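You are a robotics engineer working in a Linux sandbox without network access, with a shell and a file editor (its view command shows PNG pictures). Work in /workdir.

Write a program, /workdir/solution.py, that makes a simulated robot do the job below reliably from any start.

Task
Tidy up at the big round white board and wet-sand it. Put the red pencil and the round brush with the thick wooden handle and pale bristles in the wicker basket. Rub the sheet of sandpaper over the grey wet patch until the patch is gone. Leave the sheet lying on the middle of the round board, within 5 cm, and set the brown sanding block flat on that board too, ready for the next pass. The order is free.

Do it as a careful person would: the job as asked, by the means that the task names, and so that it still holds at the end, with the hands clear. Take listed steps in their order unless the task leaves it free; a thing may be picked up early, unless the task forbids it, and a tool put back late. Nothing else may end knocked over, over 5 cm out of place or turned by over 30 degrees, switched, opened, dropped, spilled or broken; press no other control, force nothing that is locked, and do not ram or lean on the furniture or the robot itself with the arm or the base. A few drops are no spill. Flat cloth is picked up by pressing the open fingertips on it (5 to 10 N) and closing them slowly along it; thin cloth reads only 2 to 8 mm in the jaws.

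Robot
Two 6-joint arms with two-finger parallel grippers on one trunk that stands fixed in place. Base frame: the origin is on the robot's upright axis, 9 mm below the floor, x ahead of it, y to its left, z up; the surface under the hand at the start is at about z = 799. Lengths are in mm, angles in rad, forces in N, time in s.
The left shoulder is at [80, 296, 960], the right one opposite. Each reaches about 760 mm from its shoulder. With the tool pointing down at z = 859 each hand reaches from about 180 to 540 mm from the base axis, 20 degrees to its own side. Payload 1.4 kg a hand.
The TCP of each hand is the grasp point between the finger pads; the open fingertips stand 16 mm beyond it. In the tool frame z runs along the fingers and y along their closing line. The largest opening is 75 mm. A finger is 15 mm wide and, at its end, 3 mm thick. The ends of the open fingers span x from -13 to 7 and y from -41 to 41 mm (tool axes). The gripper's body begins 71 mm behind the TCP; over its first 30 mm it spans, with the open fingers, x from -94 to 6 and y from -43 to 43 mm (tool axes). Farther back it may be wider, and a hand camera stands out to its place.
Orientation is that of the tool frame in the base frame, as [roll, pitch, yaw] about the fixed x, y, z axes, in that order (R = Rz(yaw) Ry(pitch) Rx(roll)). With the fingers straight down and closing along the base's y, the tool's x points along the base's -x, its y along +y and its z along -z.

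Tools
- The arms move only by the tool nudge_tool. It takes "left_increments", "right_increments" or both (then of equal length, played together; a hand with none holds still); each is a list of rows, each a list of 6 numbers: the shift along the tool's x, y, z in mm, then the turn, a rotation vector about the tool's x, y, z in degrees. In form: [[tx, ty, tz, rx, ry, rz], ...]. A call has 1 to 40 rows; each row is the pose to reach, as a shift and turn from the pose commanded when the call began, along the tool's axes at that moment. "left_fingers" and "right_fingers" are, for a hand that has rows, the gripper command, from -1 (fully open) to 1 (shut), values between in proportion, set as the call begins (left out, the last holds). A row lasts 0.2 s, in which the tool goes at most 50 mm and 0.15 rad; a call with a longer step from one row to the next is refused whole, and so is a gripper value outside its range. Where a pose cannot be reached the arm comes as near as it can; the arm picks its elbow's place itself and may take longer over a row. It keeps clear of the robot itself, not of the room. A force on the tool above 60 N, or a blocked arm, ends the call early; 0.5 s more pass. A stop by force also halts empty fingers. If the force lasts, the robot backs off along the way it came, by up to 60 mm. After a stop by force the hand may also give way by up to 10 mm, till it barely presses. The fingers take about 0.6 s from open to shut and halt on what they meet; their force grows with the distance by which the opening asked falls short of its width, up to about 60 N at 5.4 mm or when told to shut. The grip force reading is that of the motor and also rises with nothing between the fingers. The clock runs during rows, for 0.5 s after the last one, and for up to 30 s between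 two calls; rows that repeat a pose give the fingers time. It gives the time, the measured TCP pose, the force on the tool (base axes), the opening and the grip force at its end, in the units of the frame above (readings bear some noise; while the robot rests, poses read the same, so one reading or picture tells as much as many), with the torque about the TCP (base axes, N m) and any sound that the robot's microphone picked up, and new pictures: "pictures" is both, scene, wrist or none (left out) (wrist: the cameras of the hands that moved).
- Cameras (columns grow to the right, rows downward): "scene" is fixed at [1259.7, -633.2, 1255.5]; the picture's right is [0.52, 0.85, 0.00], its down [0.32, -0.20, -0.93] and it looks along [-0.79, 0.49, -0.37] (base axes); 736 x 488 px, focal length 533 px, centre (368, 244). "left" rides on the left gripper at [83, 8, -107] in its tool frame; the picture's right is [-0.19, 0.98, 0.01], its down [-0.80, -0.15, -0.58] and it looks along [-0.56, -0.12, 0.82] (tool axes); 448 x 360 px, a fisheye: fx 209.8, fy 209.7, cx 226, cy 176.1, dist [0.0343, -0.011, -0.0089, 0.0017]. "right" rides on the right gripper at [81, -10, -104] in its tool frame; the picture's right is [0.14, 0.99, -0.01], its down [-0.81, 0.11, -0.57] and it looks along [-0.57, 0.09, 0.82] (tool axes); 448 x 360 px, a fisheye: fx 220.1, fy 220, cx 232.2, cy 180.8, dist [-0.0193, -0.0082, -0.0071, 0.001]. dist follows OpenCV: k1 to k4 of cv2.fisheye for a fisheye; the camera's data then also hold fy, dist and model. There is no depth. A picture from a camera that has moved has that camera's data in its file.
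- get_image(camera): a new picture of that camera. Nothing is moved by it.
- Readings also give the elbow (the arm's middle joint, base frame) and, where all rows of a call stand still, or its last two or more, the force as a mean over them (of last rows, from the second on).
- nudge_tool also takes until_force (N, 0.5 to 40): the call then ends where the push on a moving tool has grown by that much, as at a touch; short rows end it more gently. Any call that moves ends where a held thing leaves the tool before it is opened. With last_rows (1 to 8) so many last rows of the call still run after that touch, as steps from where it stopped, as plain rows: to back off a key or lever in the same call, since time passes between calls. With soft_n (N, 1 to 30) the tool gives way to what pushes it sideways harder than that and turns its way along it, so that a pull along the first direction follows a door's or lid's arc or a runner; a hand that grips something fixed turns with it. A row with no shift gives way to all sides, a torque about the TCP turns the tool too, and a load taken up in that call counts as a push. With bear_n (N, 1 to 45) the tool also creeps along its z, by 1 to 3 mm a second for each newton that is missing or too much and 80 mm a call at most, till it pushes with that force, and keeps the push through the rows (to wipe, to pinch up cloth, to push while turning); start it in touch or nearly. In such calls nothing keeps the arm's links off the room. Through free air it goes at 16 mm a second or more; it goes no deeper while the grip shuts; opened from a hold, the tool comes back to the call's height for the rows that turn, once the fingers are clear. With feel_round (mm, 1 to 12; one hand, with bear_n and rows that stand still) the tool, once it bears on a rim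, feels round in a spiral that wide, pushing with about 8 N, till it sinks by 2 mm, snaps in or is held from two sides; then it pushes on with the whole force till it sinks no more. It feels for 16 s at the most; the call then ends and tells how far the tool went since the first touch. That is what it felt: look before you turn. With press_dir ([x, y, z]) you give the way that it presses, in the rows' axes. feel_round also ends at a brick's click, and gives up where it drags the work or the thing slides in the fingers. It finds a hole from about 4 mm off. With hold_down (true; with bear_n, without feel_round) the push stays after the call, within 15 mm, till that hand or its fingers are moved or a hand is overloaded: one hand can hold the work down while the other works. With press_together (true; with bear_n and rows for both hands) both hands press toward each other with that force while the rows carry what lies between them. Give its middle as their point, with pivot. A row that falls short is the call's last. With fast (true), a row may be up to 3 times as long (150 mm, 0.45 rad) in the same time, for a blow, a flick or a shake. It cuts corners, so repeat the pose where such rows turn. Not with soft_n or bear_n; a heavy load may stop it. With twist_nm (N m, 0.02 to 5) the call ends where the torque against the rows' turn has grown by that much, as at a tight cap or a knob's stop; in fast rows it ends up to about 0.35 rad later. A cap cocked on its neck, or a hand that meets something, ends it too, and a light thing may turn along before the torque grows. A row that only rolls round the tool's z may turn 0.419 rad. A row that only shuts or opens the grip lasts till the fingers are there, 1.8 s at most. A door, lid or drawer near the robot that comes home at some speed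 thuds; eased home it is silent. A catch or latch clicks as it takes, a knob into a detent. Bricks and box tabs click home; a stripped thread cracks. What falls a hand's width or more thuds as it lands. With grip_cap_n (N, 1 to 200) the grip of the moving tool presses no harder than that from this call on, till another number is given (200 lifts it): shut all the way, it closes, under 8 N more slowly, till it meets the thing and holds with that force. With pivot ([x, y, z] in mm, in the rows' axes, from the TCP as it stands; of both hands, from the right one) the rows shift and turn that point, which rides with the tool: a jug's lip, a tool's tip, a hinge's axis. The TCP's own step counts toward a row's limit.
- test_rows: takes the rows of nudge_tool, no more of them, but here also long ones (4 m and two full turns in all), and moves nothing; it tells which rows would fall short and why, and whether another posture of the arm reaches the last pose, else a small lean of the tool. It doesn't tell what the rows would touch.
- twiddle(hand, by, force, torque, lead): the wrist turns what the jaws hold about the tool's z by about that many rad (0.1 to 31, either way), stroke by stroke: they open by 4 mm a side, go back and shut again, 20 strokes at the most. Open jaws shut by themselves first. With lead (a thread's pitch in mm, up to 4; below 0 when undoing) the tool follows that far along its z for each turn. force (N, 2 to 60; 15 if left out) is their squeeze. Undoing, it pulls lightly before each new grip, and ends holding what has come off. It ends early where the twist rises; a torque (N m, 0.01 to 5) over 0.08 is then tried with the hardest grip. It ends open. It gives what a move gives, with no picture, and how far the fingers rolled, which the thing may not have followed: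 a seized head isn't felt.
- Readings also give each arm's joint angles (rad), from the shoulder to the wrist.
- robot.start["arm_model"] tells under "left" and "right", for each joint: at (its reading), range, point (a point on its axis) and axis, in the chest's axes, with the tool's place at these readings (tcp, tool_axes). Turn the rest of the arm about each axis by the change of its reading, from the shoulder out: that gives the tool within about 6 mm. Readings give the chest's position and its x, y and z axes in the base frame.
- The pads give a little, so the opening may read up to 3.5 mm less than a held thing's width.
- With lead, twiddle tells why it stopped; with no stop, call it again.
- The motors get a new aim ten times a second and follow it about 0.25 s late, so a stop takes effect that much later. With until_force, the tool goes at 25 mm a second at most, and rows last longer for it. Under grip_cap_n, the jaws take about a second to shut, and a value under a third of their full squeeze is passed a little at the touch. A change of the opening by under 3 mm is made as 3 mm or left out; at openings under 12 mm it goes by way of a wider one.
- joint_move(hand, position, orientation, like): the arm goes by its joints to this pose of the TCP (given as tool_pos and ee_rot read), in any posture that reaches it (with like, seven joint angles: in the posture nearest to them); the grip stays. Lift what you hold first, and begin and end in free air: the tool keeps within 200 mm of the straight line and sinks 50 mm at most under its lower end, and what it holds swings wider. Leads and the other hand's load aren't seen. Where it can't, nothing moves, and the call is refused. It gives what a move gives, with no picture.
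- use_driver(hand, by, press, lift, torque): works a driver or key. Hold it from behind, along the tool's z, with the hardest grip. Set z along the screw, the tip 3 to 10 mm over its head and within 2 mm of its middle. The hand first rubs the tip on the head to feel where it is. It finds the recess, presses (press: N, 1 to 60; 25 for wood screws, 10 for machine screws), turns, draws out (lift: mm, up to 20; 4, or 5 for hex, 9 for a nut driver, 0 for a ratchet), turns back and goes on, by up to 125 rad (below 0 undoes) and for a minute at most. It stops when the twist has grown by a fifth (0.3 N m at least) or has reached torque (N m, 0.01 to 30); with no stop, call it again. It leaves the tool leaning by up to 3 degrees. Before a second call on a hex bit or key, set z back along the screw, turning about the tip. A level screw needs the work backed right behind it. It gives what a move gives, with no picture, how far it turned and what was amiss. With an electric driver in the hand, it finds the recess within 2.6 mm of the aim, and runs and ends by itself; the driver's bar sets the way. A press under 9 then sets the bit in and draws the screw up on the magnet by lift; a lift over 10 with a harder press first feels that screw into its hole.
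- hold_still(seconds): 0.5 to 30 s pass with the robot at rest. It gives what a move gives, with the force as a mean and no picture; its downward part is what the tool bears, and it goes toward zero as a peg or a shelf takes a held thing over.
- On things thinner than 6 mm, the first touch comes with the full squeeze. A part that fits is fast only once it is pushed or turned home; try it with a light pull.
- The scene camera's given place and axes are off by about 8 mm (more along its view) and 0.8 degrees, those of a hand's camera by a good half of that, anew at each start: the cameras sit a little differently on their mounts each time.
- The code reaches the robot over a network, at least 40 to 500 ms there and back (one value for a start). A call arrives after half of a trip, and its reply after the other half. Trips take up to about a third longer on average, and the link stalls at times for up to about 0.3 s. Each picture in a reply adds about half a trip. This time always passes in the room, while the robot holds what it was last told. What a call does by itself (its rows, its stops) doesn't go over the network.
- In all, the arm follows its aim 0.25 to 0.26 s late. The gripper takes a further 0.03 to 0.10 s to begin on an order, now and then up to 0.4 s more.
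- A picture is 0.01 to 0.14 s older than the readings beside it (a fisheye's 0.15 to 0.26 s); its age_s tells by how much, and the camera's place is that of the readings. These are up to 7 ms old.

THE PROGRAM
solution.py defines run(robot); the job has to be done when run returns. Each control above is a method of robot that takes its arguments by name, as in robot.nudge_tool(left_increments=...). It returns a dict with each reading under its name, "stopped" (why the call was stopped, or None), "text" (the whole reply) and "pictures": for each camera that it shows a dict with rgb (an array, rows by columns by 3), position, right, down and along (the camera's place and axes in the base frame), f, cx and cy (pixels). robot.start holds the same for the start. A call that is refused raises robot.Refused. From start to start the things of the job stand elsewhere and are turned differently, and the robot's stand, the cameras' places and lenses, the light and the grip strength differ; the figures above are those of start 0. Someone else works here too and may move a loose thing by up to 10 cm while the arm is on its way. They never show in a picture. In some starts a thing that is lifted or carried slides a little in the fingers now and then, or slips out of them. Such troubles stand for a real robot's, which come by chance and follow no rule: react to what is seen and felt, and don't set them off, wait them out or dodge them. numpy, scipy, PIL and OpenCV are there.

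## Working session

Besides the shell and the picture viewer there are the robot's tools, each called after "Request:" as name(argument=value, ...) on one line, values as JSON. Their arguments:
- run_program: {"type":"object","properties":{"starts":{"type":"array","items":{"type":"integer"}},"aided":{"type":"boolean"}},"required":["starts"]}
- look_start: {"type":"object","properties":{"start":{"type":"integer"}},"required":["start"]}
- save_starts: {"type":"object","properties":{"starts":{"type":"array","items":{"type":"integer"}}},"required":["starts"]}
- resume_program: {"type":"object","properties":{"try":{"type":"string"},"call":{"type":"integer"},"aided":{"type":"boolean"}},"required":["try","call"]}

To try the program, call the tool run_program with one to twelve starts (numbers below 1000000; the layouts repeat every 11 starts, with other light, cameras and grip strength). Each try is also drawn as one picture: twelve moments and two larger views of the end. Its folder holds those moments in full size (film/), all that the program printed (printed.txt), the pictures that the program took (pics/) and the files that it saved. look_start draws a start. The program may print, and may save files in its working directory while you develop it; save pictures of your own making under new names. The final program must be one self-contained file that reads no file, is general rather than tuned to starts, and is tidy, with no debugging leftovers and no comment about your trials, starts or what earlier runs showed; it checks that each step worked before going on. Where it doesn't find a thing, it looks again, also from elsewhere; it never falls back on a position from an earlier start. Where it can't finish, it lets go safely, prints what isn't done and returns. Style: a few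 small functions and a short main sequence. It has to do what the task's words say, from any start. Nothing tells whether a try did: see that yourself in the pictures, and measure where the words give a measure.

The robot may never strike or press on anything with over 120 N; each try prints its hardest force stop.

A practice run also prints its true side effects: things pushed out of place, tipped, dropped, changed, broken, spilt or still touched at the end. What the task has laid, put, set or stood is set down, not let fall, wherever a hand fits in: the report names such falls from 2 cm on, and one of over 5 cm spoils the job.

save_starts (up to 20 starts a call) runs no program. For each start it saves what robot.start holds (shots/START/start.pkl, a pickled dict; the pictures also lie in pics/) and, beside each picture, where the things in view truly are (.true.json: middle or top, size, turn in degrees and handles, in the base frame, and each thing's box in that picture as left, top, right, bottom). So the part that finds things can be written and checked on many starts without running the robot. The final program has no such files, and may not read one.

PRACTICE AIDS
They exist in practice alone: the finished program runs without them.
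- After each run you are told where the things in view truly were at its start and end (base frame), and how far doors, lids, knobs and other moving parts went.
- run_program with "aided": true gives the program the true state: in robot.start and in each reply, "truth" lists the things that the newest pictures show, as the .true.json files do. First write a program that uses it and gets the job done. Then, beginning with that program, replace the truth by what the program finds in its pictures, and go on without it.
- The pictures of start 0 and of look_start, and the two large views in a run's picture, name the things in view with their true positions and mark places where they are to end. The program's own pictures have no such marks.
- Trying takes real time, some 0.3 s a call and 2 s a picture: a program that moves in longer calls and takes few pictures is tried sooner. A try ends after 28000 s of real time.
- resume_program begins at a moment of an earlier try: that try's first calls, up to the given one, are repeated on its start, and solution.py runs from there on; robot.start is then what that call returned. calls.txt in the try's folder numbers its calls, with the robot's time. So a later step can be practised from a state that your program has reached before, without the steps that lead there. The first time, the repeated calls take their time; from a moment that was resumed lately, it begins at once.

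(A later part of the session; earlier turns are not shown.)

View /workdir/my/a.png

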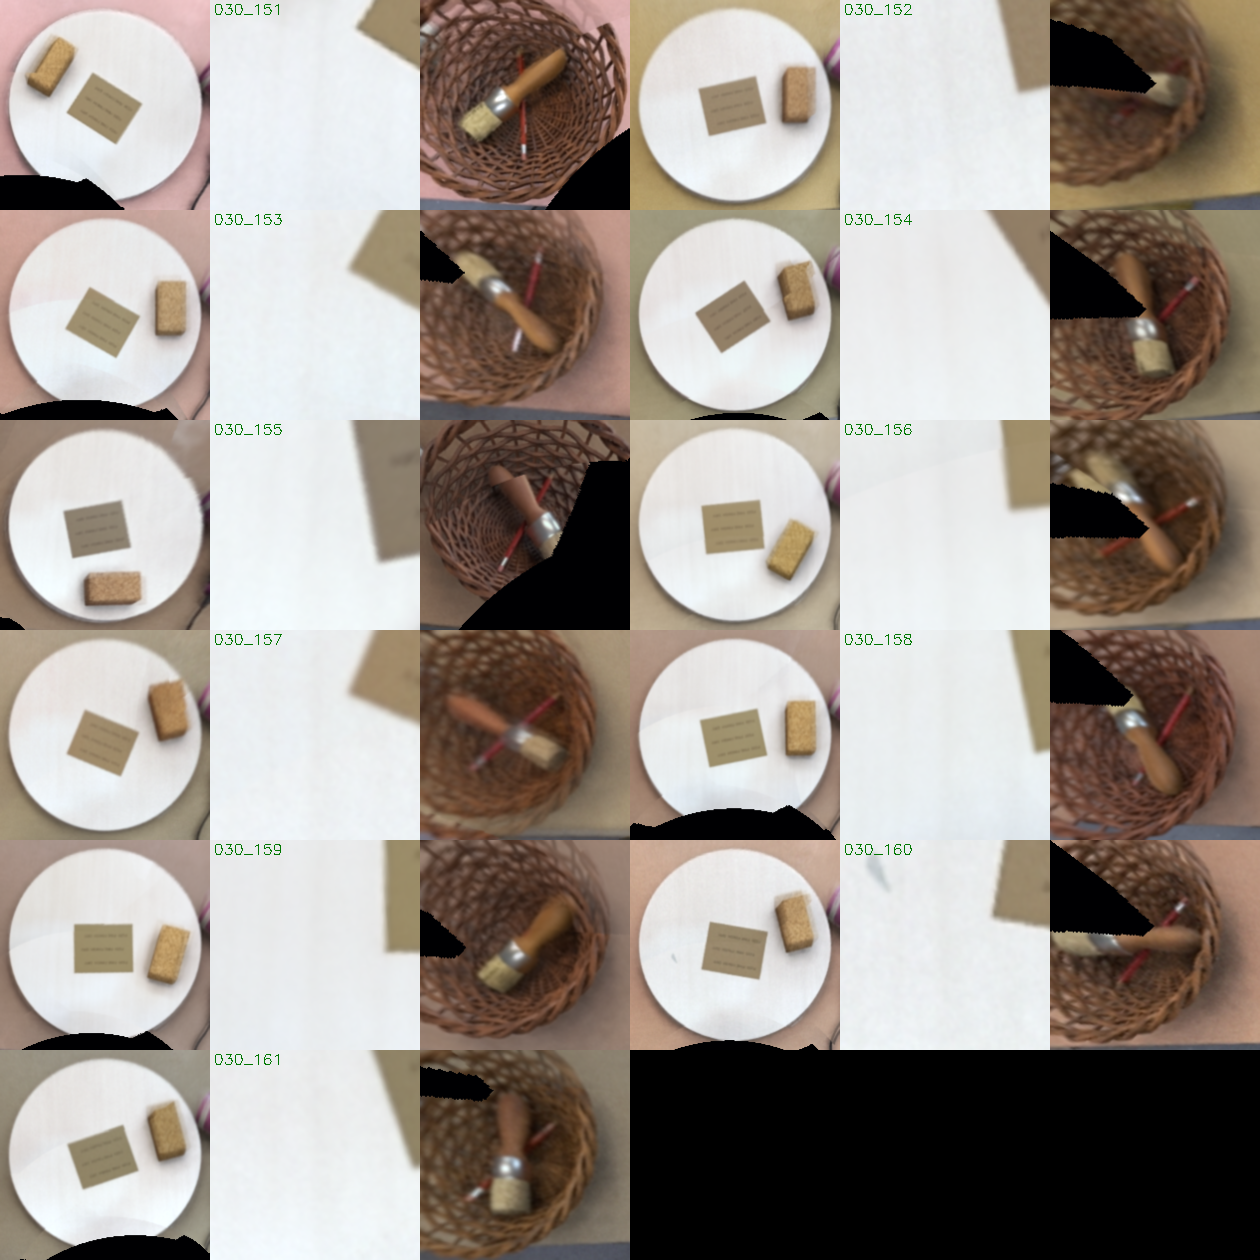

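```bash
cd /workdir && wc -l src/*.py && cat src/c_find.py
```

```text
  203 src/a_arm.py
  167 src/b_view.py
  173 src/c_find.py
  185 src/d_plan.py
  425 src/e_steps.py
   60 src/z_dev.py
 1213 total

# ---------------------------------------------------------------- finding things

Spot = namedtuple("Spot", "p yaw")
Disc = namedtuple("Disc", "p radius")

# Lowest and highest hue (degrees), strength and lightness, against the board's white.
RED = [5, 0.33, -2.4], [50, 2.0, -0.45]
WOOD = [38, 0.34, -1.5], [68, 1.1, -0.42]
STEEL = [-180, 0.0, -1.2], [180, 0.24, 0.2]
BRISTLE = [56, 0.23, -1.2], [86, 0.55, -0.1]
CORK = [56, 0.35, -0.85], [74, 0.72, -0.22]
PAPER = [55, 0.18, -1.1], [85, 0.55, -0.08]
WICKER = [25, 0.18, -2.6], [68, 1.0, -0.9]

# How each thing looks from above. level: height of its outline over the support; middle: height
# of its middle; inset: how far from the outline colours are compared; least: the poorest fit
# that counts; outline: one half of it, as runs of a colour along corners (length, width).
Look = namedtuple("Look", "level middle inset least outline")
HALF_CIRCLE = heading(np.linspace(np.pi, 0, 41))[:, :2]
LOOKS = {
    "basket": Look(92, 45, 5, 0.45, [(WICKER, BASKET_RADIUS * HALF_CIRCLE)]),
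    "pencil": Look(4, 4, 4, 0.42, [(RED, [(-66, 4), (0, 4)]), (RED, [(0, 4), (66, 4)])]),
    "brush": Look(19, 19, 6, 0.42, [(WOOD, [(-89, 0), (-84, 10), (-66, 16), (-45, 16)]),
                                    (WOOD, [(-45, 16), (-12, 12), (6, 16)]),
                                    (STEEL, [(11, 19), (37, 19)]),
                                    (BRISTLE, [(44, 19), (86, 18), (89, 0)])]),
    "block": Look(30, 15, 4, 0.40, [(CORK, [(-55, 0), (-55, 31), (0, 31)]),
                                    (CORK, [(0, 31), (55, 31), (55, 0)])]),
    "sheet": Look(0, 0, 5, 0.45, [(PAPER, [(-70, 0), (-70, 57), (0, 57)]),
                                  (PAPER, [(0, 57), (70, 57), (70, 0)])]),
}
CELL = 2.0


def top_view(bench, views, points, fill=1):
    """Redness, yellowness and lightness at a grid of points; NaN where no view shows them.
    The basket is left out, unless the grid is about it. Bright gaps under fill cells are closed."""
    total, weights, basket = 0, 0, bench.spots.get("basket")
    for view in views:
        clear, at, rays = view.clear.copy(), view.pixels(points), view.eye - points
        if basket and apart(points.mean((0, 1)), basket.p) > 1:
            foot, around = basket.p - UP * LOOKS["basket"].middle, heading(np.linspace(0, 6.3, 40))
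            wall = np.vstack([foot + around * r * 1.14 + UP * (z + 8) for r, z in BASKET_WALL])
            cv2.fillConvexPoly(clear, cv2.convexHull(view.pixels(wall).astype(np.int32)), 0)
        weight = sample(clear, at) * (rays[..., 2] / np.linalg.norm(rays, axis=-1)) ** 12
        total = total + weight[..., None] * sample(view.rgb / view.white, at)
        weights = weights + weight
    mosaic = blur(total, 0.6) / (blur(weights, 0.6)[..., None] + 1e-12)
    red, green, blue = np.log(ndimage.grey_opening(mosaic, (fill, fill, 1)) + 0.02).T
    colours = np.array([red - green, (red + green) / 2 - blue, green], np.float32).T
    return np.where(weights[..., None] > 1e-7, colours, np.float32(np.nan))


def likeness(colours, bounds):
    """From 0 to 1: how nearly the colours lie within these bounds."""
    redness, yellowness, lightness = np.moveaxis(colours, -1, 0)
    strength = np.hypot(redness, yellowness)
    shades = np.dstack([np.degrees(np.arctan2(yellowness, redness)), strength, lightness])
    amiss = (shades - np.clip(shades, *bounds)) * [1, 1, 0.5]
    amiss[..., 0] = np.radians(amiss[..., 0]) * strength
    return (1 / (1 + (amiss ** 2).sum(-1) / 0.04 ** 2)).astype(np.float32)


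def probes(corners, inset):
    """Points just inside and just outside a run of an outline, as complex numbers."""
    corners, pairs = np.array(corners) @ [1, 1j], []
    for a, b in zip(corners, corners[1:]):
        count = max(round(abs(b - a) / (2 * inset)), 1)
        for share in (np.arange(count) + 0.5) / count:
            pairs.append(a + (b - a) * (share + np.array([-1j, 1j]) * inset / abs(b - a)))
    return np.array(pairs, np.complex64).T


def contrast(name, step):
    """How much a step in colour speaks for the thing's edge."""
    if name == "pencil":
        return np.maximum(step[..., 0], 0)
    return np.sqrt(step ** 2 @ np.array([1, 1, 0.25], np.float32))


def fit(name, colours, runs, poses, unseen):
    """From 0 to 1: how well all runs show at each pose (x, y from the grid's middle, yaw).
    unseen: what a hidden part counts at each pose."""
    x, y, yaw, unseen = np.c_[poses, unseen].astype(np.float32).T[..., None]
    turned, product = np.exp(1j * yaw), 1
    for alike, pairs in runs:
        at = (pairs[:, None] * turned + (x + 1j * y)) * np.float32(1 / CELL)
        inner, outer = np.stack([at.real, at.imag], -1) + len(colours) // 2
        edge = contrast(name, sample(colours, inner) - sample(colours, outer))
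        sharpness = np.where(np.isnan(edge), unseen, edge / (edge + 0.12))
        product = product * (np.fmin(sample(alike, inner), 1) * sharpness).mean(1)
    return product ** (1 / len(runs))


def search(bench, views, name, centre, reach, expected_yaw=None):
    """Where the thing lies within reach of centre, or None. Hidden parts have the benefit of the
    doubt under the basket's rim and, if the thing is expected at centre, there."""
    look, runs = LOOKS[name], []
    points = level_grid(centre, reach + 150, CELL)
    points[..., 2] = bench.support(points, name) + look.level
    colours = top_view(bench, views, points, fill=9 if name == "basket" else 1)
    for bounds, corners in look.outline:
        alike, pairs = likeness(colours, bounds), probes(corners, look.inset)
        runs += [(alike, pairs), (alike, pairs.conj())]
    step = np.array([5, 5, np.radians(7.5)])
    places = level_grid(0 * UP, reach, step[0])
    near_colour = ndimage.maximum_filter(np.nan_to_num(runs[0][0]), 15)
    hopeful = sample(near_colour, places / CELL + len(colours) // 2) > 0.5
    places = places[hopeful & (apart(places, 0) < reach) | (apart(places, 0) < 30)]
    yaws = np.arange({"basket": 1, "brush": 48}.get(name, 24)) * step[2]
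    poses = (places + yaws[:, None, None] * UP).reshape(-1, 3)
    for _ in range(5):
        stray, unseen = apart(poses, 0) / 12, np.full(len(poses), 0.15)
        if name in ITEMS and "basket" in bench.spots:
            unseen[apart(centre + poses, bench.spots["basket"].p) < 200] = 0.33
        if expected_yaw is not None:
            stray = np.hypot(apart(poses, 0), 60 * np.sin(poses[:, 2] - expected_yaw))
            unseen += (0.45 - unseen) * np.exp(-(stray / 30) ** 4)
        fits = np.concatenate([fit(name, colours, runs, poses[i:i + 4000], unseen[i:i + 4000])
                               for i in range(0, len(poses), 4000)])
        rank = fits * (1 - 0.003 * np.clip(stray, 10, 50))
        best, step = poses[np.argsort(-rank)[:120]], step / 2
        poses = (best[:, None] + np.c_[(*choices(*[[-1, 0, 1]] * 3),)] * step).reshape(-1, 3)
    p, yaw = centre + best[0] * [1, 1, 0], best[0, 2]
    p[2] = bench.support(p, name) + look.middle
    if name == "brush":  # seen aslant, the colours on its round back seem shifted along it
        slants = [(view.eye - p) / (view.eye - p)[2] for view in views]
        p += 13 * heading(yaw) * (min(slants, key=np.linalg.norm) @ heading(yaw))
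    return Spot(p, yaw) if fits.max() > look.least else None


def find_bottle(bench, views):
    """The tall blue-green bottle, which the hands have to keep clear of."""
    score = 1
    for height in (15, 115):
        points = level_grid(bench.board + UP * (height - BOARD_HEIGHT), 900, 5)
        score = score * (top_view(bench, views, points)[..., 0] < -0.25)
    score = blur(score.astype(np.float32), 4)
    return Spot(points.reshape(-1, 3)[score.argmax()], 0.0) if score.max() > 0.2 else None


def wet_marks(bench, view, points, closely):
    """At which points the view shows the board, and at which it shows it wet: with a dark mark
    that is broad or bluish or, where it looks closely, with any grey speck."""
    colours = top_view(bench, [view], points)
    shown = ~np.isnan(colours[..., 0])
    redness, yellowness, lightness = cv2.split(blur(np.nan_to_num(colours), 1.0))
    bare = shown & (redness + yellowness < 0.16) & (lightness > -0.9)
    bare = ndimage.minimum_filter(bare & (apart(points, bench.board) < BOARD_RADIUS - 10), 11)
    darker = bare & (ndimage.black_tophat(lightness, 90) > 0.15)
    bluer = ndimage.black_tophat(redness.clip(max=0.02), 90) > 0.05
    specks = bare & (ndimage.black_tophat(lightness, 24) > 0.055)
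    pools = ndimage.grey_opening(darker, 21) | ndimage.grey_opening(darker & bluer, 7)
    return shown, pools | ndimage.binary_opening(closely & (darker | specks))


def find_patch(bench, views):
    """A disc round the largest wet mark on the board and those near it, or None if it is clean."""
    points, zone = level_grid(bench.board, BOARD_RADIUS + 40, 1), bench.wet_zone
    closely = apart(points, bench.board + zone.p) < zone.radius if zone else False
    shown, wet = np.any([wet_marks(bench, view, points, closely) for view in views], 0)
    if zone and shown[closely].mean() < 0.75:
        raise Trouble("the place of the patch is not in view")
    blobs, count = ndimage.label(wet)
    if not count:
        return None
    middle = points[blobs == np.bincount(blobs[wet]).argmax()].mean(0)
    marks = points[wet][apart(points[wet], middle) < 40 + apart(points[wet], middle).min()]
    (x, y), radius = cv2.minEnclosingCircle(marks[:, :2].astype(np.float32))
    return Disc(np.array([x, y, bench.board[2]]), radius)
```

```bash
cd /workdir && cat src/e_steps.py
```

```text
# ---------------------------------------------------------------- looking round

class Bench:
    """The two arms and what is known of the things before them."""

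    def __init__(self, robot):
        self.right, self.left = self.arms = Arm(robot, "right"), Arm(robot, "left")
        self.board = None  # the middle of its top
        self.first = {}  # where each thing was first seen
        self.wet_zone = None  # where the patch was first seen, from the board's middle
        self.spots, self.done, self.surveys, self.rubs = {}, set(), 0, 0

    def table(self):
        return self.board[2] - BOARD_HEIGHT

    def middle(self):
        """The middle of the work place, between the board and the basket."""
        return (self.board + self.spots["basket"].p) / 2 if "basket" in self.spots else self.board

    def support(self, points, name):
        """Height of what the thing would rest on at these points."""
        if name == "basket":
            return self.table()
        in_basket = "basket" in self.spots and apart(points, self.spots["basket"].p) < 100
        on_board = apart(points, self.board) < BOARD_RADIUS
        return self.table() + BOARD_HEIGHT * on_board + BASKET_FLOOR * in_basket

    def spot(self, name):
        if name not in self.spots:
            raise Trouble(f"the {name} was not found")
        return self.spots[name]

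    def note(self, name, spot):
        self.spots.pop(name, None)
        if spot:
            self.spots[name] = spot
            self.first.setdefault(name, spot.p)

    def tick(self, name, is_done):
        self.done = self.done | {name} if is_done else self.done - {name}


def aloft(arm, bearing, out, pitch):
    """Joint angles that hold the hand high over everything on the table."""
    p = arm.base * [1, 1, 0] + heading(bearing) * out + UP * (TABLE_GUESS + 250)
    return arm.joints(p, downward(bearing, pitch))


def rise(arm, height=TABLE_GUESS + 230):
    """Lift the hand straight up, drawing it in where the arm is too short for that."""
    p, R = forward(arm.base, arm.command + arm.offset)
    if p[2] < height:
        inward = -heading(arm.bearing(p)) * (apart(p, arm.base) > 480) * 0.5
        lifts = np.linspace(0, height - p[2], 7)[1:]
        arm.follow([arm.joints(p + UP * lift + inward * max(lift - 60, 0), R) for lift in lifts])


def park(arm):
    resting = aloft(arm, np.sign(arm.base[1]) * 0.5, 260, 0.2)
    if abs(arm.command - resting).max() > 0.2:
        rise(arm)
        arm.follow([resting])


def sweep(arm, count):
    """Pictures from high up of all that the arm can reach; from other places for each count."""
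    stops = [(42, 370, 18), (15, 280, 10)]
    if arm.side == "right":
        stops = [(-50, 330, 14), (-15, 300, 10), (15, 250, 5), (25, 420, 24), (55, 280, 10)]
    change = [(0, 0, 0), (-14, 60, 8), (7, -30, -4)][count % 3]
    for inward, out, pitch in np.add(stops, change):
        bearing = -np.sign(arm.base[1]) * np.radians(inward)
        arm.follow([aloft(arm, bearing, out, np.radians(pitch))], gap=75)
        yield arm.snap()


def survey(bench):
    """Look over the table, calibrate both arms on the board and take stock of the things."""
    views = {}
    for arm, other in ((bench.left, bench.right), (bench.right, bench.left)):
        park(other)
        rise(arm)
        views[arm] = list(sweep(arm, bench.surveys))
        error = lens_error(views[arm])
        arm.lens_shift = arm.lens_shift + error
        for view in views[arm]:
            view.shift_lens(error)
    bench.surveys += 1
    bench.board = find_board(views[bench.right])
    for arm in bench.arms:
        arm.offset = arm.usual_offset = fit_rim(views[arm], bench.board, np.zeros(6),
                                                (0.04, 10, 0.1), (30, 20, 12, 8, 5))[0]
        for view in views[arm]:
            view.white = arm.white = board_white(view, bench.board, arm.white)
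    bench.first.setdefault("board", bench.board)
    take_stock(bench, views[bench.right] + views[bench.left])
    check_patch(bench, views[bench.right])


def take_stock(bench, views):
    """Find all things anew and see which chores are done."""
    bench.spots = {}
    bench.note("basket", search(bench, views, "basket", bench.board, 700))
    for name in ("sheet", *ITEMS):
        if name in STOWED and (name in bench.done or in_basket(bench, views, name)):
            bench.done.add(name)
        else:
            bench.note(name, search(bench, views, name, bench.middle(), 520))
    bench.note("bottle", find_bottle(bench, views))
    check_board(bench)


def in_basket(bench, views, name):
    return "basket" in bench.spots and bool(search(bench, views, name, bench.spots["basket"].p, 70))


def check_board(bench):
    sheet, block = bench.spots.get("sheet"), bench.spots.get("block")
    bench.tick("sheet", sheet and apart(sheet.p, bench.board) < 25)
    bench.tick("block", block and block_room(bench, block.p, block.yaw) > -5)


def check_patch(bench, views):
    """Note what is left of the patch. It counts as gone only if it was seen before."""
    patch = find_patch(bench, views)
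    if patch and patch.radius > 12 and not bench.wet_zone:
        bench.wet_zone = Disc(patch.p - bench.board, patch.radius + 12)
    bench.note("patch", bench.wet_zone and patch)
    bench.tick("patch", bench.wet_zone and not patch)


def look(bench, arm, board_may_slide=False):
    """A new picture, placed by the board's rim."""
    view = arm.snap()
    if board_may_slide:
        arm.offset, bench.board = fit_rim([view], bench.board, arm.usual_offset,
                                          (0.01, 3, [15, 15, 0.01]), (40, 24, 12, 6, 4))
    else:
        arm.offset, _ = fit_rim([view], bench.board, arm.usual_offset, (0.01, 3, 0.1), (12, 6, 4))
    view.white = arm.white = board_white(view, bench.board, arm.white)
    return view


def refind(bench, view, name):
    """Find the thing again near where it was. Tells how far it is from there."""
    before = bench.spot(name)
    bench.note(name, search(bench, [view], name, before.p, 140, before.yaw))
    return apart(before.p, bench.spot(name).p)


def look_down_on(bench, arm, p):
    """A picture of this place on the board from two hands' widths above it."""
    bearing = arm.bearing(p)
    out = np.clip(apart(p, arm.base) - 100, 200, 430)
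    over = np.r_[(arm.base + heading(bearing) * out)[:2], bench.board[2] + 150]
    travel(bench, arm, over, downward(bearing, 0.25))
    return look(bench, arm, board_may_slide=True)


# ---------------------------------------------------------------- carrying

def holding(arm):
    narrowest, widest = ITEMS[arm.load.name].jaws
    return narrowest < arm.opening() < widest


def home_in(bench, arm, name):
    """Come down over the thing, looking and planning anew, till it lies where the hand aims."""
    grasp, near = plan_grasp(bench, arm, name), False
    for _ in range(8):
        cost, p, R, _, way, item, _ = grasp
        if not np.isfinite(cost):
            raise Trouble(f"no way to grasp the {name}")
        if near:
            arm.follow([arm.joints(p + way * (item.height - item.tips + 22), R)], 15, item.gap)
        else:
            travel(bench, arm, p + way * 70 - R[:, 2] * 60, R, gap=ITEMS[name].gap)
        refind(bench, look(bench, arm), name)
        grasp = plan_grasp(bench, arm, name, like=R)
        along, across, _ = abs((grasp.p - p) @ R)
        turned = Rotation.from_matrix(R.T @ grasp.R).magnitude()
        same_hold = grasp.item == item and np.isfinite(grasp.cost)
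        if near and same_hold and along < 45 and across < 12 and turned < 0.2:
            return grasp
        near = along < 60 and across < 30 and turned < 0.4
    raise Trouble(f"could not line up with the {name}")


def draw_out(bench, arm, name, hold):
    """Set the fingertips on the thing's back and draw it along."""
    arm.settle(hold.p + hold.way * 22, hold.R, 3)
    if arm.sink(hold.p - hold.way * 15, hold.R, hold.way, give=3) > 35:
        raise Trouble(f"the fingers did not get on the {name}")
    drag(arm, [arm.pose()[0] + hold.draw], 3.0, hold.R)
    arm.follow([arm.joints(arm.pose()[0] + hold.way * 60, hold.R)], pace=12)
    p, yaw = bench.spot(name)
    bench.note(name, Spot(p + hold.draw, yaw))


def pick(bench, arm, name, grasp):
    """Grip the thing and lift it a little. If it slides in the fingers, set it back."""
    _, p, R, _, way, item, _ = grasp
    lower_tip = abs(R[2, 1]) * (item.gap - np.mean(item.jaws)) / 2
    above = item.height - item.tips + lower_tip + 12
    arm.settle(p + way * above, R, (item.gap - item.width) / 6)
    below = 0 if item.tips else 20
    if arm.sink(p - way * below, R, way) - below > 23 - item.tips + lower_tip:
        raise Trouble(f"the fingers did not get down beside the {name}")
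    arm.grip(0)
    (here, attitude), width = arm.pose(), arm.opening()
    arm.load = Load(name, grasp, (bench.spots.pop(name).p - here) @ attitude * [1, 0, 1])
    if holding(arm):
        arm.follow([arm.joints(p + way * 45, R)], pace=12)
        if arm.opening() > 0.8 * width:
            return
    if holding(arm):
        arm.sink(here, R, way)
    let_go(arm)
    raise Trouble(f"the fingers got no firm hold on the {name}")


def fetch(bench, arm, name):
    """Pick the thing up, after drawing it into the open if need be."""
    for _ in range(3):
        grasp = home_in(bench, arm, name)
        if grasp.draw is None:
            return pick(bench, arm, name, grasp)
        draw_out(bench, arm, name, grasp)
    raise Trouble(f"the {name} still lies cramped")


def deliver(bench, arm):
    """Carry the load over its place, look whether that is still the place, and set it down."""
    name, grasp, centre = arm.load
    guide, height = ("basket", 105) if name in STOWED else ("sheet", 50)
    for _ in range(4):
        cost, p, R = plan_release(bench, arm, name, grasp.pitch, centre)
        if not np.isfinite(cost):
            break
        travel(bench, arm, p + UP * height, R, pace=25)
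        if guide not in bench.spots or refind(bench, look(bench, arm), guide) < 20:
            return set_down(arm, p, R, height)
    raise Trouble(f"no place to set the {name} down")


def set_down(arm, p, R, height):
    """Lower the load from this height over p till it rests, and let go. Tells where it lies."""
    arm.follow([arm.joints(p + UP * lift, R) for lift in (height, 45, 25)], pace=12)
    arm.sink(p - UP * 35, R, give=7)
    if not holding(arm):
        raise Trouble(f"the {arm.load.name} slipped out of the fingers")
    spot = Spot(p + R @ arm.load.centre, np.arctan2(-R[0, 1], R[1, 1]))
    let_go(arm)
    return spot


def let_go(arm):
    arm.follow([arm.pushing(arm.read(), -UP)], pace=10)
    arm.grip(arm.opening() + 16)
    arm.load = None
    p, R = forward(arm.base, arm.command + arm.offset)
    arm.follow([arm.joints(p + UP * 40, R)], pace=10)
    rise(arm, p[2] + 120)


def clear_hands(bench):
    """Put back what is still held, and lift both hands."""
    for arm in bench.arms:
        if arm.load and holding(arm):
            grasp = arm.load.grasp
            travel(bench, arm, grasp.p + UP * 50, grasp.R, pace=25)
            set_down(arm, grasp.p, grasp.R, 50)
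        arm.load = None
        rise(arm)


def carry(bench, name):
    """Bring a thing to its place with the handier arm, and see that it lies there."""
    arm, other = sorted(bench.arms, key=lambda arm: plan_grasp(bench, arm, name).cost
                        + 3 * (arm is bench.left))
    park(other)
    fetch(bench, arm, name)
    spot, view = deliver(bench, arm), look(bench, arm)
    if name in STOWED:
        refind(bench, view, "basket")
        bench.tick(name, in_basket(bench, [view], name))
    else:
        bench.note(name, spot)
        refind(bench, view, name)
        check_board(bench)


# ---------------------------------------------------------------- sanding

LEAN = 0.22  # of the fingers, so that one edge of their tips bites on the sheet
FRICTION = 0.7  # of the sheet on the board
MOST_RUBS = 4  # more might wear through the paint


def press_on_sheet(bench, arm):
    """Set the shut fingertips on the middle of the sheet."""
    height = 130
    for _ in range(6):
        p = bench.spot("sheet").p
        R = forward(arm.base, arm.joints(p, downward(arm.bearing(p), LEAN), 0.15) + arm.offset)[1]
        if height < 0:
            arm.settle(p + UP * 32, R, 5)
            if arm.sink(p - UP * 10, R) > 45:
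                break
            return
        travel(bench, arm, p + UP * height, R, gap=0)
        if refind(bench, look(bench, arm), "sheet") < 20:
            height -= 80
    raise Trouble("the fingers did not get on the sheet")


def drag(arm, corners, press, R=None):
    """Slide the pressed fingertips along these corners, making up for the joints' give."""
    def pressing(p, way):
        q = arm.joints(p, downward(arm.bearing(p), LEAN), 0.12) if R is None else arm.joints(p, R)
        outward = max(way @ heading(arm.bearing(p)), 0)  # that way the hand tends to ride up
        return arm.pushing(q, (press + outward) * (FRICTION * way - UP))

    at, path = arm.pose()[0], []
    for corner in corners:
        to = np.r_[corner[:2], at[2]]
        way = (to - at) / max(apart(to, at), 1)
        path += [pressing(p, way) for p in np.linspace(at, to, int(apart(to, at) / 15) + 2)]
        at = to
    arm.follow(path + [pressing(at, 0 * UP)], pace=18)


def slide_sheet(bench, arm, legs):
    """Drag the sheet along these legs, each a list of corners, and look after each. Fingers that
    have slid on the sheet are set on it anew and press more; if the board comes along, less."""
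    board, centred, firm = bench.board, False, 3.5
    for corners in legs:
        if not centred:
            rise(arm, bench.board[2] + 70)
            press_on_sheet(bench, arm)
            firm = min(firm + 0.5, 5)
        press = np.interp(apart(bench.board, bench.first["board"]), [10, 28], [firm, 2.5])
        drag(arm, corners + bench.board - board, press)
        view, yaw = look(bench, arm, board_may_slide=True), bench.spot("sheet").yaw
        under_fingers = np.r_[view.p[:2], bench.board[2]]
        sheet = search(bench, [view], "sheet", under_fingers, 140, yaw)
        centred = sheet and apart(sheet.p, under_fingers) < 20
        bench.note("sheet", sheet or Spot(under_fingers, yaw))
    rise(arm, bench.board[2] + 70)


def straight(start, end):
    """Short legs from start to end."""
    return list(np.linspace(start, end, int(apart(start, end) / 55) + 2)[1:, None])


def strokes(patch, bearing):
    """Legs of close back-and-forth strokes over the patch. They run across the arm's bearing,
    the way in which the soft arm presses most evenly."""
    radius, corners = max(patch.radius + 14, 26), []
    for i, out in enumerate(np.arange(3 - radius, radius, 4)):
        half = np.sqrt(radius ** 2 - out ** 2) * (-1) ** i
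        corners += [[out, -half, 0], [out, half, 0]]
    return np.split(patch.p + corners @ turn("Z", -bearing), range(6, len(corners), 6))


def work_sheet(bench, name):
    """Rub the sheet over what is left of the patch, if that is the chore, and leave it on the
    board's middle; again and again till the chore is seen to be done."""
    arm = bench.right
    park(bench.left)
    for _ in range(3):
        at, legs = bench.spot("sheet").p, []
        if name == "patch" and "patch" in bench.spots:
            patch, bench.rubs = bench.spots["patch"], bench.rubs + 1
            if bench.rubs > MOST_RUBS:
                raise Trouble("the patch does not come off")
            at, legs = patch.p, straight(at, patch.p) + strokes(patch, arm.bearing(patch.p))
        slide_sheet(bench, arm, legs + straight(at, bench.board))
        view = look_down_on(bench, arm, bench.board + (bench.wet_zone.p / 2 if bench.wet_zone else 0))
        refind(bench, view, "sheet")
        check_board(bench)
        check_patch(bench, [view])
        if name in bench.done or name not in bench.spots:
            return


# ---------------------------------------------------------------- the job

CHORES = {
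    "pencil": (carry, "put the pencil in the basket"),
    "brush": (carry, "put the round brush in the basket"),
    "patch": (work_sheet, "sand the wet patch away"),
    "sheet": (work_sheet, "leave the sheet on the middle of the board"),
    "block": (carry, "set the sanding block on the board"),
}


def do_chores(bench, tries):
    """Do the open chores that are still worth a try. Tells whether there were any."""
    before = sum(tries.values())
    for name, (chore, wording) in CHORES.items():
        if name not in bench.done and tries[name] < 4:
            tries[name] += 1
            chore(bench, name)
            if name not in bench.done:
                raise Trouble(f"not seen to be done: {wording}")
    return sum(tries.values()) > before


def run(robot):
    bench, tries = Bench(robot), dict.fromkeys(CHORES, 0)
    for _ in range(16):
        try:
            clear_hands(bench)
            survey(bench)
            if not do_chores(bench, tries):
                break
        except Trouble as trouble:
            print("Looking again:", trouble)
    else:
        with suppress(Trouble):
            clear_hands(bench)
    for name, (_, wording) in CHORES.items():
        print("Done:" if name in bench.done else "NOT done:", wording)
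```

```bash
cd /workdir && cat t51.py; cat t31.py; cat t6.py; cat fin.py; cat dev.py; cat src/z_dev.py; grep -n "patch" runs/030_start160/out.txt | cut -c1-250
```

```text
exec(open('dev.py').read())
for k in sys.argv[1:]:
    V=loadrun(k); G=[]; row=k
    for v in V:
        if v.side!='right': continue
        if 'sweep' in v.tag:
            if G and G[-1][-1].n==v.n-1 and 'sweep' in G[-1][-1].tag: G[-1].append(v)
            else: G.append([v])
        elif 'look_down_on' in v.tag: G.append([v])
    zone=None
    for g in G:
        b=benchof(g[0]); b.wet_zone=zone; b.first={}; b.done=set(); check_patch(b,g); zone=b.wet_zone; p=b.spots.get('patch')
        row+=' | '+('%s r%.0f'%((p.p-b.board)[:2].round().astype(int),p.radius) if p else '-')
    print(row)
exec(open('dev.py').read())
ims=[]
for k in sys.argv[1:]:
    V=loadrun(k); P=[v.l['spots']['patch'][0]-v.l['board'] for v in V if 'patch' in v.l['spots']][0]
    row=[]
    vs=[V[4]]+[v for v in V if 'look_down_on' in v.tag][-1:]+V[-4:]
    for v in vs:
        b=benchof(v); c=top_view(b,[v],level_grid(b.board+P,50,0.5))[...,2]; m=np.nanpercentile(c,70)
        im=cv2.cvtColor((np.nan_to_num(c-m,nan=-9)*1200+200).clip(0,255).astype('uint8').T[::-1,::-1].copy(),cv2.COLOR_GRAY2BGR); row.append(im)
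    im=np.hstack(row); cv2.putText(im,k,(203,14),0,.5,(0,120,0),1); ims.append(im)
cv2.imwrite('my/a.png',np.vstack(ims))
exec(open('dev.py').read())
ims=[]
for a in sys.argv[1:]:
    k,ns=a.split(':'); V=loadrun(k)
    for i in map(int,ns.split(',')): ims.append(drawn(V[i],V[min(i+1,len(V)-1)].l['spots']))
cv2.imwrite('my/a.png',mont(ims,3))
exec(open('dev.py').read())
# final state of each try: board and basket from the last survey, patch zone from the last close view
ims=[]
for d in sorted(sum([glob.glob('runs/%03d_start*'%int(a)) for a in sys.argv[1:]],[])):
    k=d[5:8]+'_'+d.split('start')[1]; V=loadrun(k); b=benchof(V[-1]); row=[]
    def tv(vs,c,half,n=210):
        c=np.nan_to_num(top_view(b,vs,level_grid(c,half,half/(n/2))),nan=-9); g=c[...,2]; r=g+c[...,0]
        return cv2.resize((np.exp(np.dstack([(r+g)/2-c[...,1],g,r]))*230).clip(0,255).astype('uint8').transpose(1,0,2)[::-1,::-1],(n,n))
    P=[v.l['spots']['patch'][0]-v.l['board'] for v in V if 'patch' in v.l['spots']]; P=P[0] if P else np.array([-60,115,0])
    row=[tv(V[-5:],b.board,250),tv(V[-5:],b.board+P,60),tv(V[-2:],np.r_[[v.l['spots']['basket'][0] for v in V if 'basket' in v.l['spots']][-1][:2],b.table()+25],160)]
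    im=np.hstack(row); cv2.putText(im,k,(213,14),0,.5,(0,120,0),1); ims.append(im)
cv2.imwrite('my/a.png',mont(ims,2))
import glob,pickle,sys,time
exec(''.join(open(f).read() for f in sorted(glob.glob('/workdir/src/[a-e]_*.py'))))
from mont import mont
np.set_printoptions(precision=1,suppress=True,linewidth=200)
class Rb: pass
N={'pencil':'pencil','brush':'round wax brush','block':'sanding block','basket':'wicker basket','bottle':'spray bottle','sheet':'220-grit sandpaper'}
def rundir(k): return glob.glob('/workdir/runs/%03d_start%s'%(int(str(k).split('_')[0]),(str(k)+'_*').split('_')[1]))[0]
def loadrun(k,placed=True):
    L=pickle.load(open(rundir(k)+'/log.pkl','rb')); rb=Rb(); rb.start=L['start']; V=[]
    for i,l in enumerate(L['views']):
        a=Arm(rb,l['side']); a.reply=l['reply']; pic=l['reply']['pictures'][l['side']]
        p,R=forward(a.base,a.read()); a.lens_shift=l['pose'][2]-(pic['position']-p)@R
        v=View(a,pic)
        if placed: v.p,v.R=l['pose'][:2]; v.eye=v.p+v.R@v.lens
        v.l=l; v.n=i; v.tag=l['tag']; v.side=l['side']; v.arm=a; V.append(v)
    return V
def rimpic(v,board=None):
    im=v.rgb[:,:,::-1].astype('uint8').copy(); board=v.l['board'] if board is None else board
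    for u in v.pixels(board+BOARD_RADIUS*heading(np.linspace(0,6.28,80))): cv2.circle(im,tuple(int(round(x)) for x in u),1,(0,255,0),-1)
    im[cv2.Canny((v.clear*255).astype('uint8'),50,100)>0]=(255,100,0)
    cv2.putText(im,f"{v.n} {v.tag[-26:-5]}",(3,14),0,.5,(0,255,0),1); return im
_lr=loadrun
def loadrun(k):
    V=_lr(k); W={'left':np.full(3,220.),'right':np.full(3,220.)}
    for v in V: v.white=W[v.side]=board_white(v,v.l['board'],W[v.side])
    return V
def benchof(v):
    b=Bench.__new__(Bench); b.board=v.l['board']; b.spots={}; return b
def outl(name,s):
    c=np.concatenate([np.array(c,float) for _,c in LOOKS[name].outline]); c=np.r_[c,c[::-1]*[1,-1]]
    return s.p+np.c_[c,np.full(len(c),LOOKS[name].level-LOOKS[name].middle)]@turn('Z',-s.yaw)
def drawn(v,spots):
    im=v.rgb[:,:,::-1].astype('uint8').copy()
    for n,s in spots.items():
        if n in LOOKS:
            o=outl(n,Spot(*s)); o=np.concatenate([np.linspace(a,b,int(np.linalg.norm(a-b)/8)+2) for a,b in zip(o,np.roll(o,-1,0))])
            for u in v.pixels(o).round().astype(int): cv2.circle(im,(int(u[0]),int(u[1])),0,(0,255,0),-1)
    cv2.putText(im,f"{v.n} {v.tag[-26:-5]}",(3,14),0,.5,(0,255,0),1); return im
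RUNS=['8_0','8_1','8_2','8_5','9_10','9_11','9_12','9_16','9_3','9_6']


# ======== development hooks
import pickle, sys, time, traceback
np.set_printoptions(precision=1, suppress=True, linewidth=200)
_OUT = open('out.txt', 'w'); _LOG = []; _TR = {}; _B = []
def say(*a): print(*a, file=_OUT, flush=True)
def _who(n=2): return '/'.join(f.name for f in traceback.extract_stack()[:-n] if f.filename.endswith('solution.py') and f.name[0] != '_' and f.name not in ('run', 'follow', '<lambda>'))
_send = Arm.send
def _send2(s, rows, gap=None, **o):
    try: _send(s, rows, gap, **o)
    finally:
        r = s.reply
        for t in r.get('truth', []) or []: _TR[t['name']] = dict(t, t=r['t'])
        p, R = forward(s.base, s.read()); c, C = forward(s.base, rows[-1])
        extra = [x for x in r['text'].split('\n') if not x.startswith(('left_', 'right_', 'chest', 't:')) and 'allow a turn' not in x and 'pic' not in x]
        say(' ', s.side[0], _who(), 't%.0f' % r['t'], s.pose()[0], 'e', p - c, 'F', r[s.side + '_contact_force'], 'w', s.opening(), extra or '')
Arm.send = _send2
_snap = Arm.snap
def _snap2(s):
    v = _snap(s); v.n = len(_LOG)
    _LOG.append(dict(reply=s.reply, side=s.side, tag=_who(), TR=dict(_TR), view=v, usual=s.usual_offset, spots={k: tuple(x) for k, x in _B[0].spots.items()}))
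    return v
Arm.snap = _snap2
_init = Bench.__init__
def _init2(s, robot):
    _init(s, robot); _B.append(s)
    for t in robot.start.get('truth', []) or []: _TR[t['name']] = dict(t, t=0)
Bench.__init__ = _init2
def _wrap(name, show):
    f = globals()[name]
    def _g(*a, **k):
        try: r = f(*a, **k)
        except Trouble as e:
            say('#', name, 'TROUBLE', e); raise
        say('#', name, show(r, *a)); return r
    globals()[name] = _g
_wrap('fit_rim', lambda r, v, b, o, *a: f'v{v[0].n} {np.degrees(r[0])} {r[1]} shift {v[0].p - forward(v[0].base, v[0].q + o)[0]}')
_fit = fit; _FM = [0]
def fit(*a):
    r = _fit(*a); _FM[0] = r.max(); return r
_wrap('search', lambda r, b, v, n, c, reach, *a: f'{n} v{v[0].n} reach {reach} fit {_FM[0]:.2f} ' + (f'{r.p} {np.degrees(r.yaw):.0f} from centre {(r.p - c)[:2]}' if r else 'NONE'))
_wrap('find_patch', lambda r, *a: r)
_wrap('find_bottle', lambda r, *a: r)
_bw = board_white
def board_white(v, b, o):
    v.board = b; return _bw(v, b, o)
_wrap('lens_error', lambda r, *a: r)
_wrap('find_board', lambda r, *a: r)
_wrap('home_in', lambda r, b, a, n: f'{n} {a.side} cost {r.cost:.1f} {r.p} zaxis {r.R[:, 2] * 57} pitch {r.pitch * 57.3:.0f} draw {r.draw}')
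_run = run
def run(robot):
    t0 = time.process_time()
    try: _run(robot)
    except Exception as e: say(traceback.format_exc()); print('CRASH', repr(e))
    finally:
        for l in _LOG:
            v = l.pop('view'); l['pose'] = (v.p, v.R, v.lens); l['board'] = getattr(v, 'board', _B[0].board)
        say('# cpu', time.process_time() - t0)
        pickle.dump(dict(start={k: v for k, v in robot.start.items() if k != 'pictures'}, views=_LOG), open('log.pkl', 'wb'))
33:# find_patch Disc(p=array([ 436.4, -211.3,  812.8]), radius=28.37558937072754)
190:# find_patch None
259:# find_patch None
```

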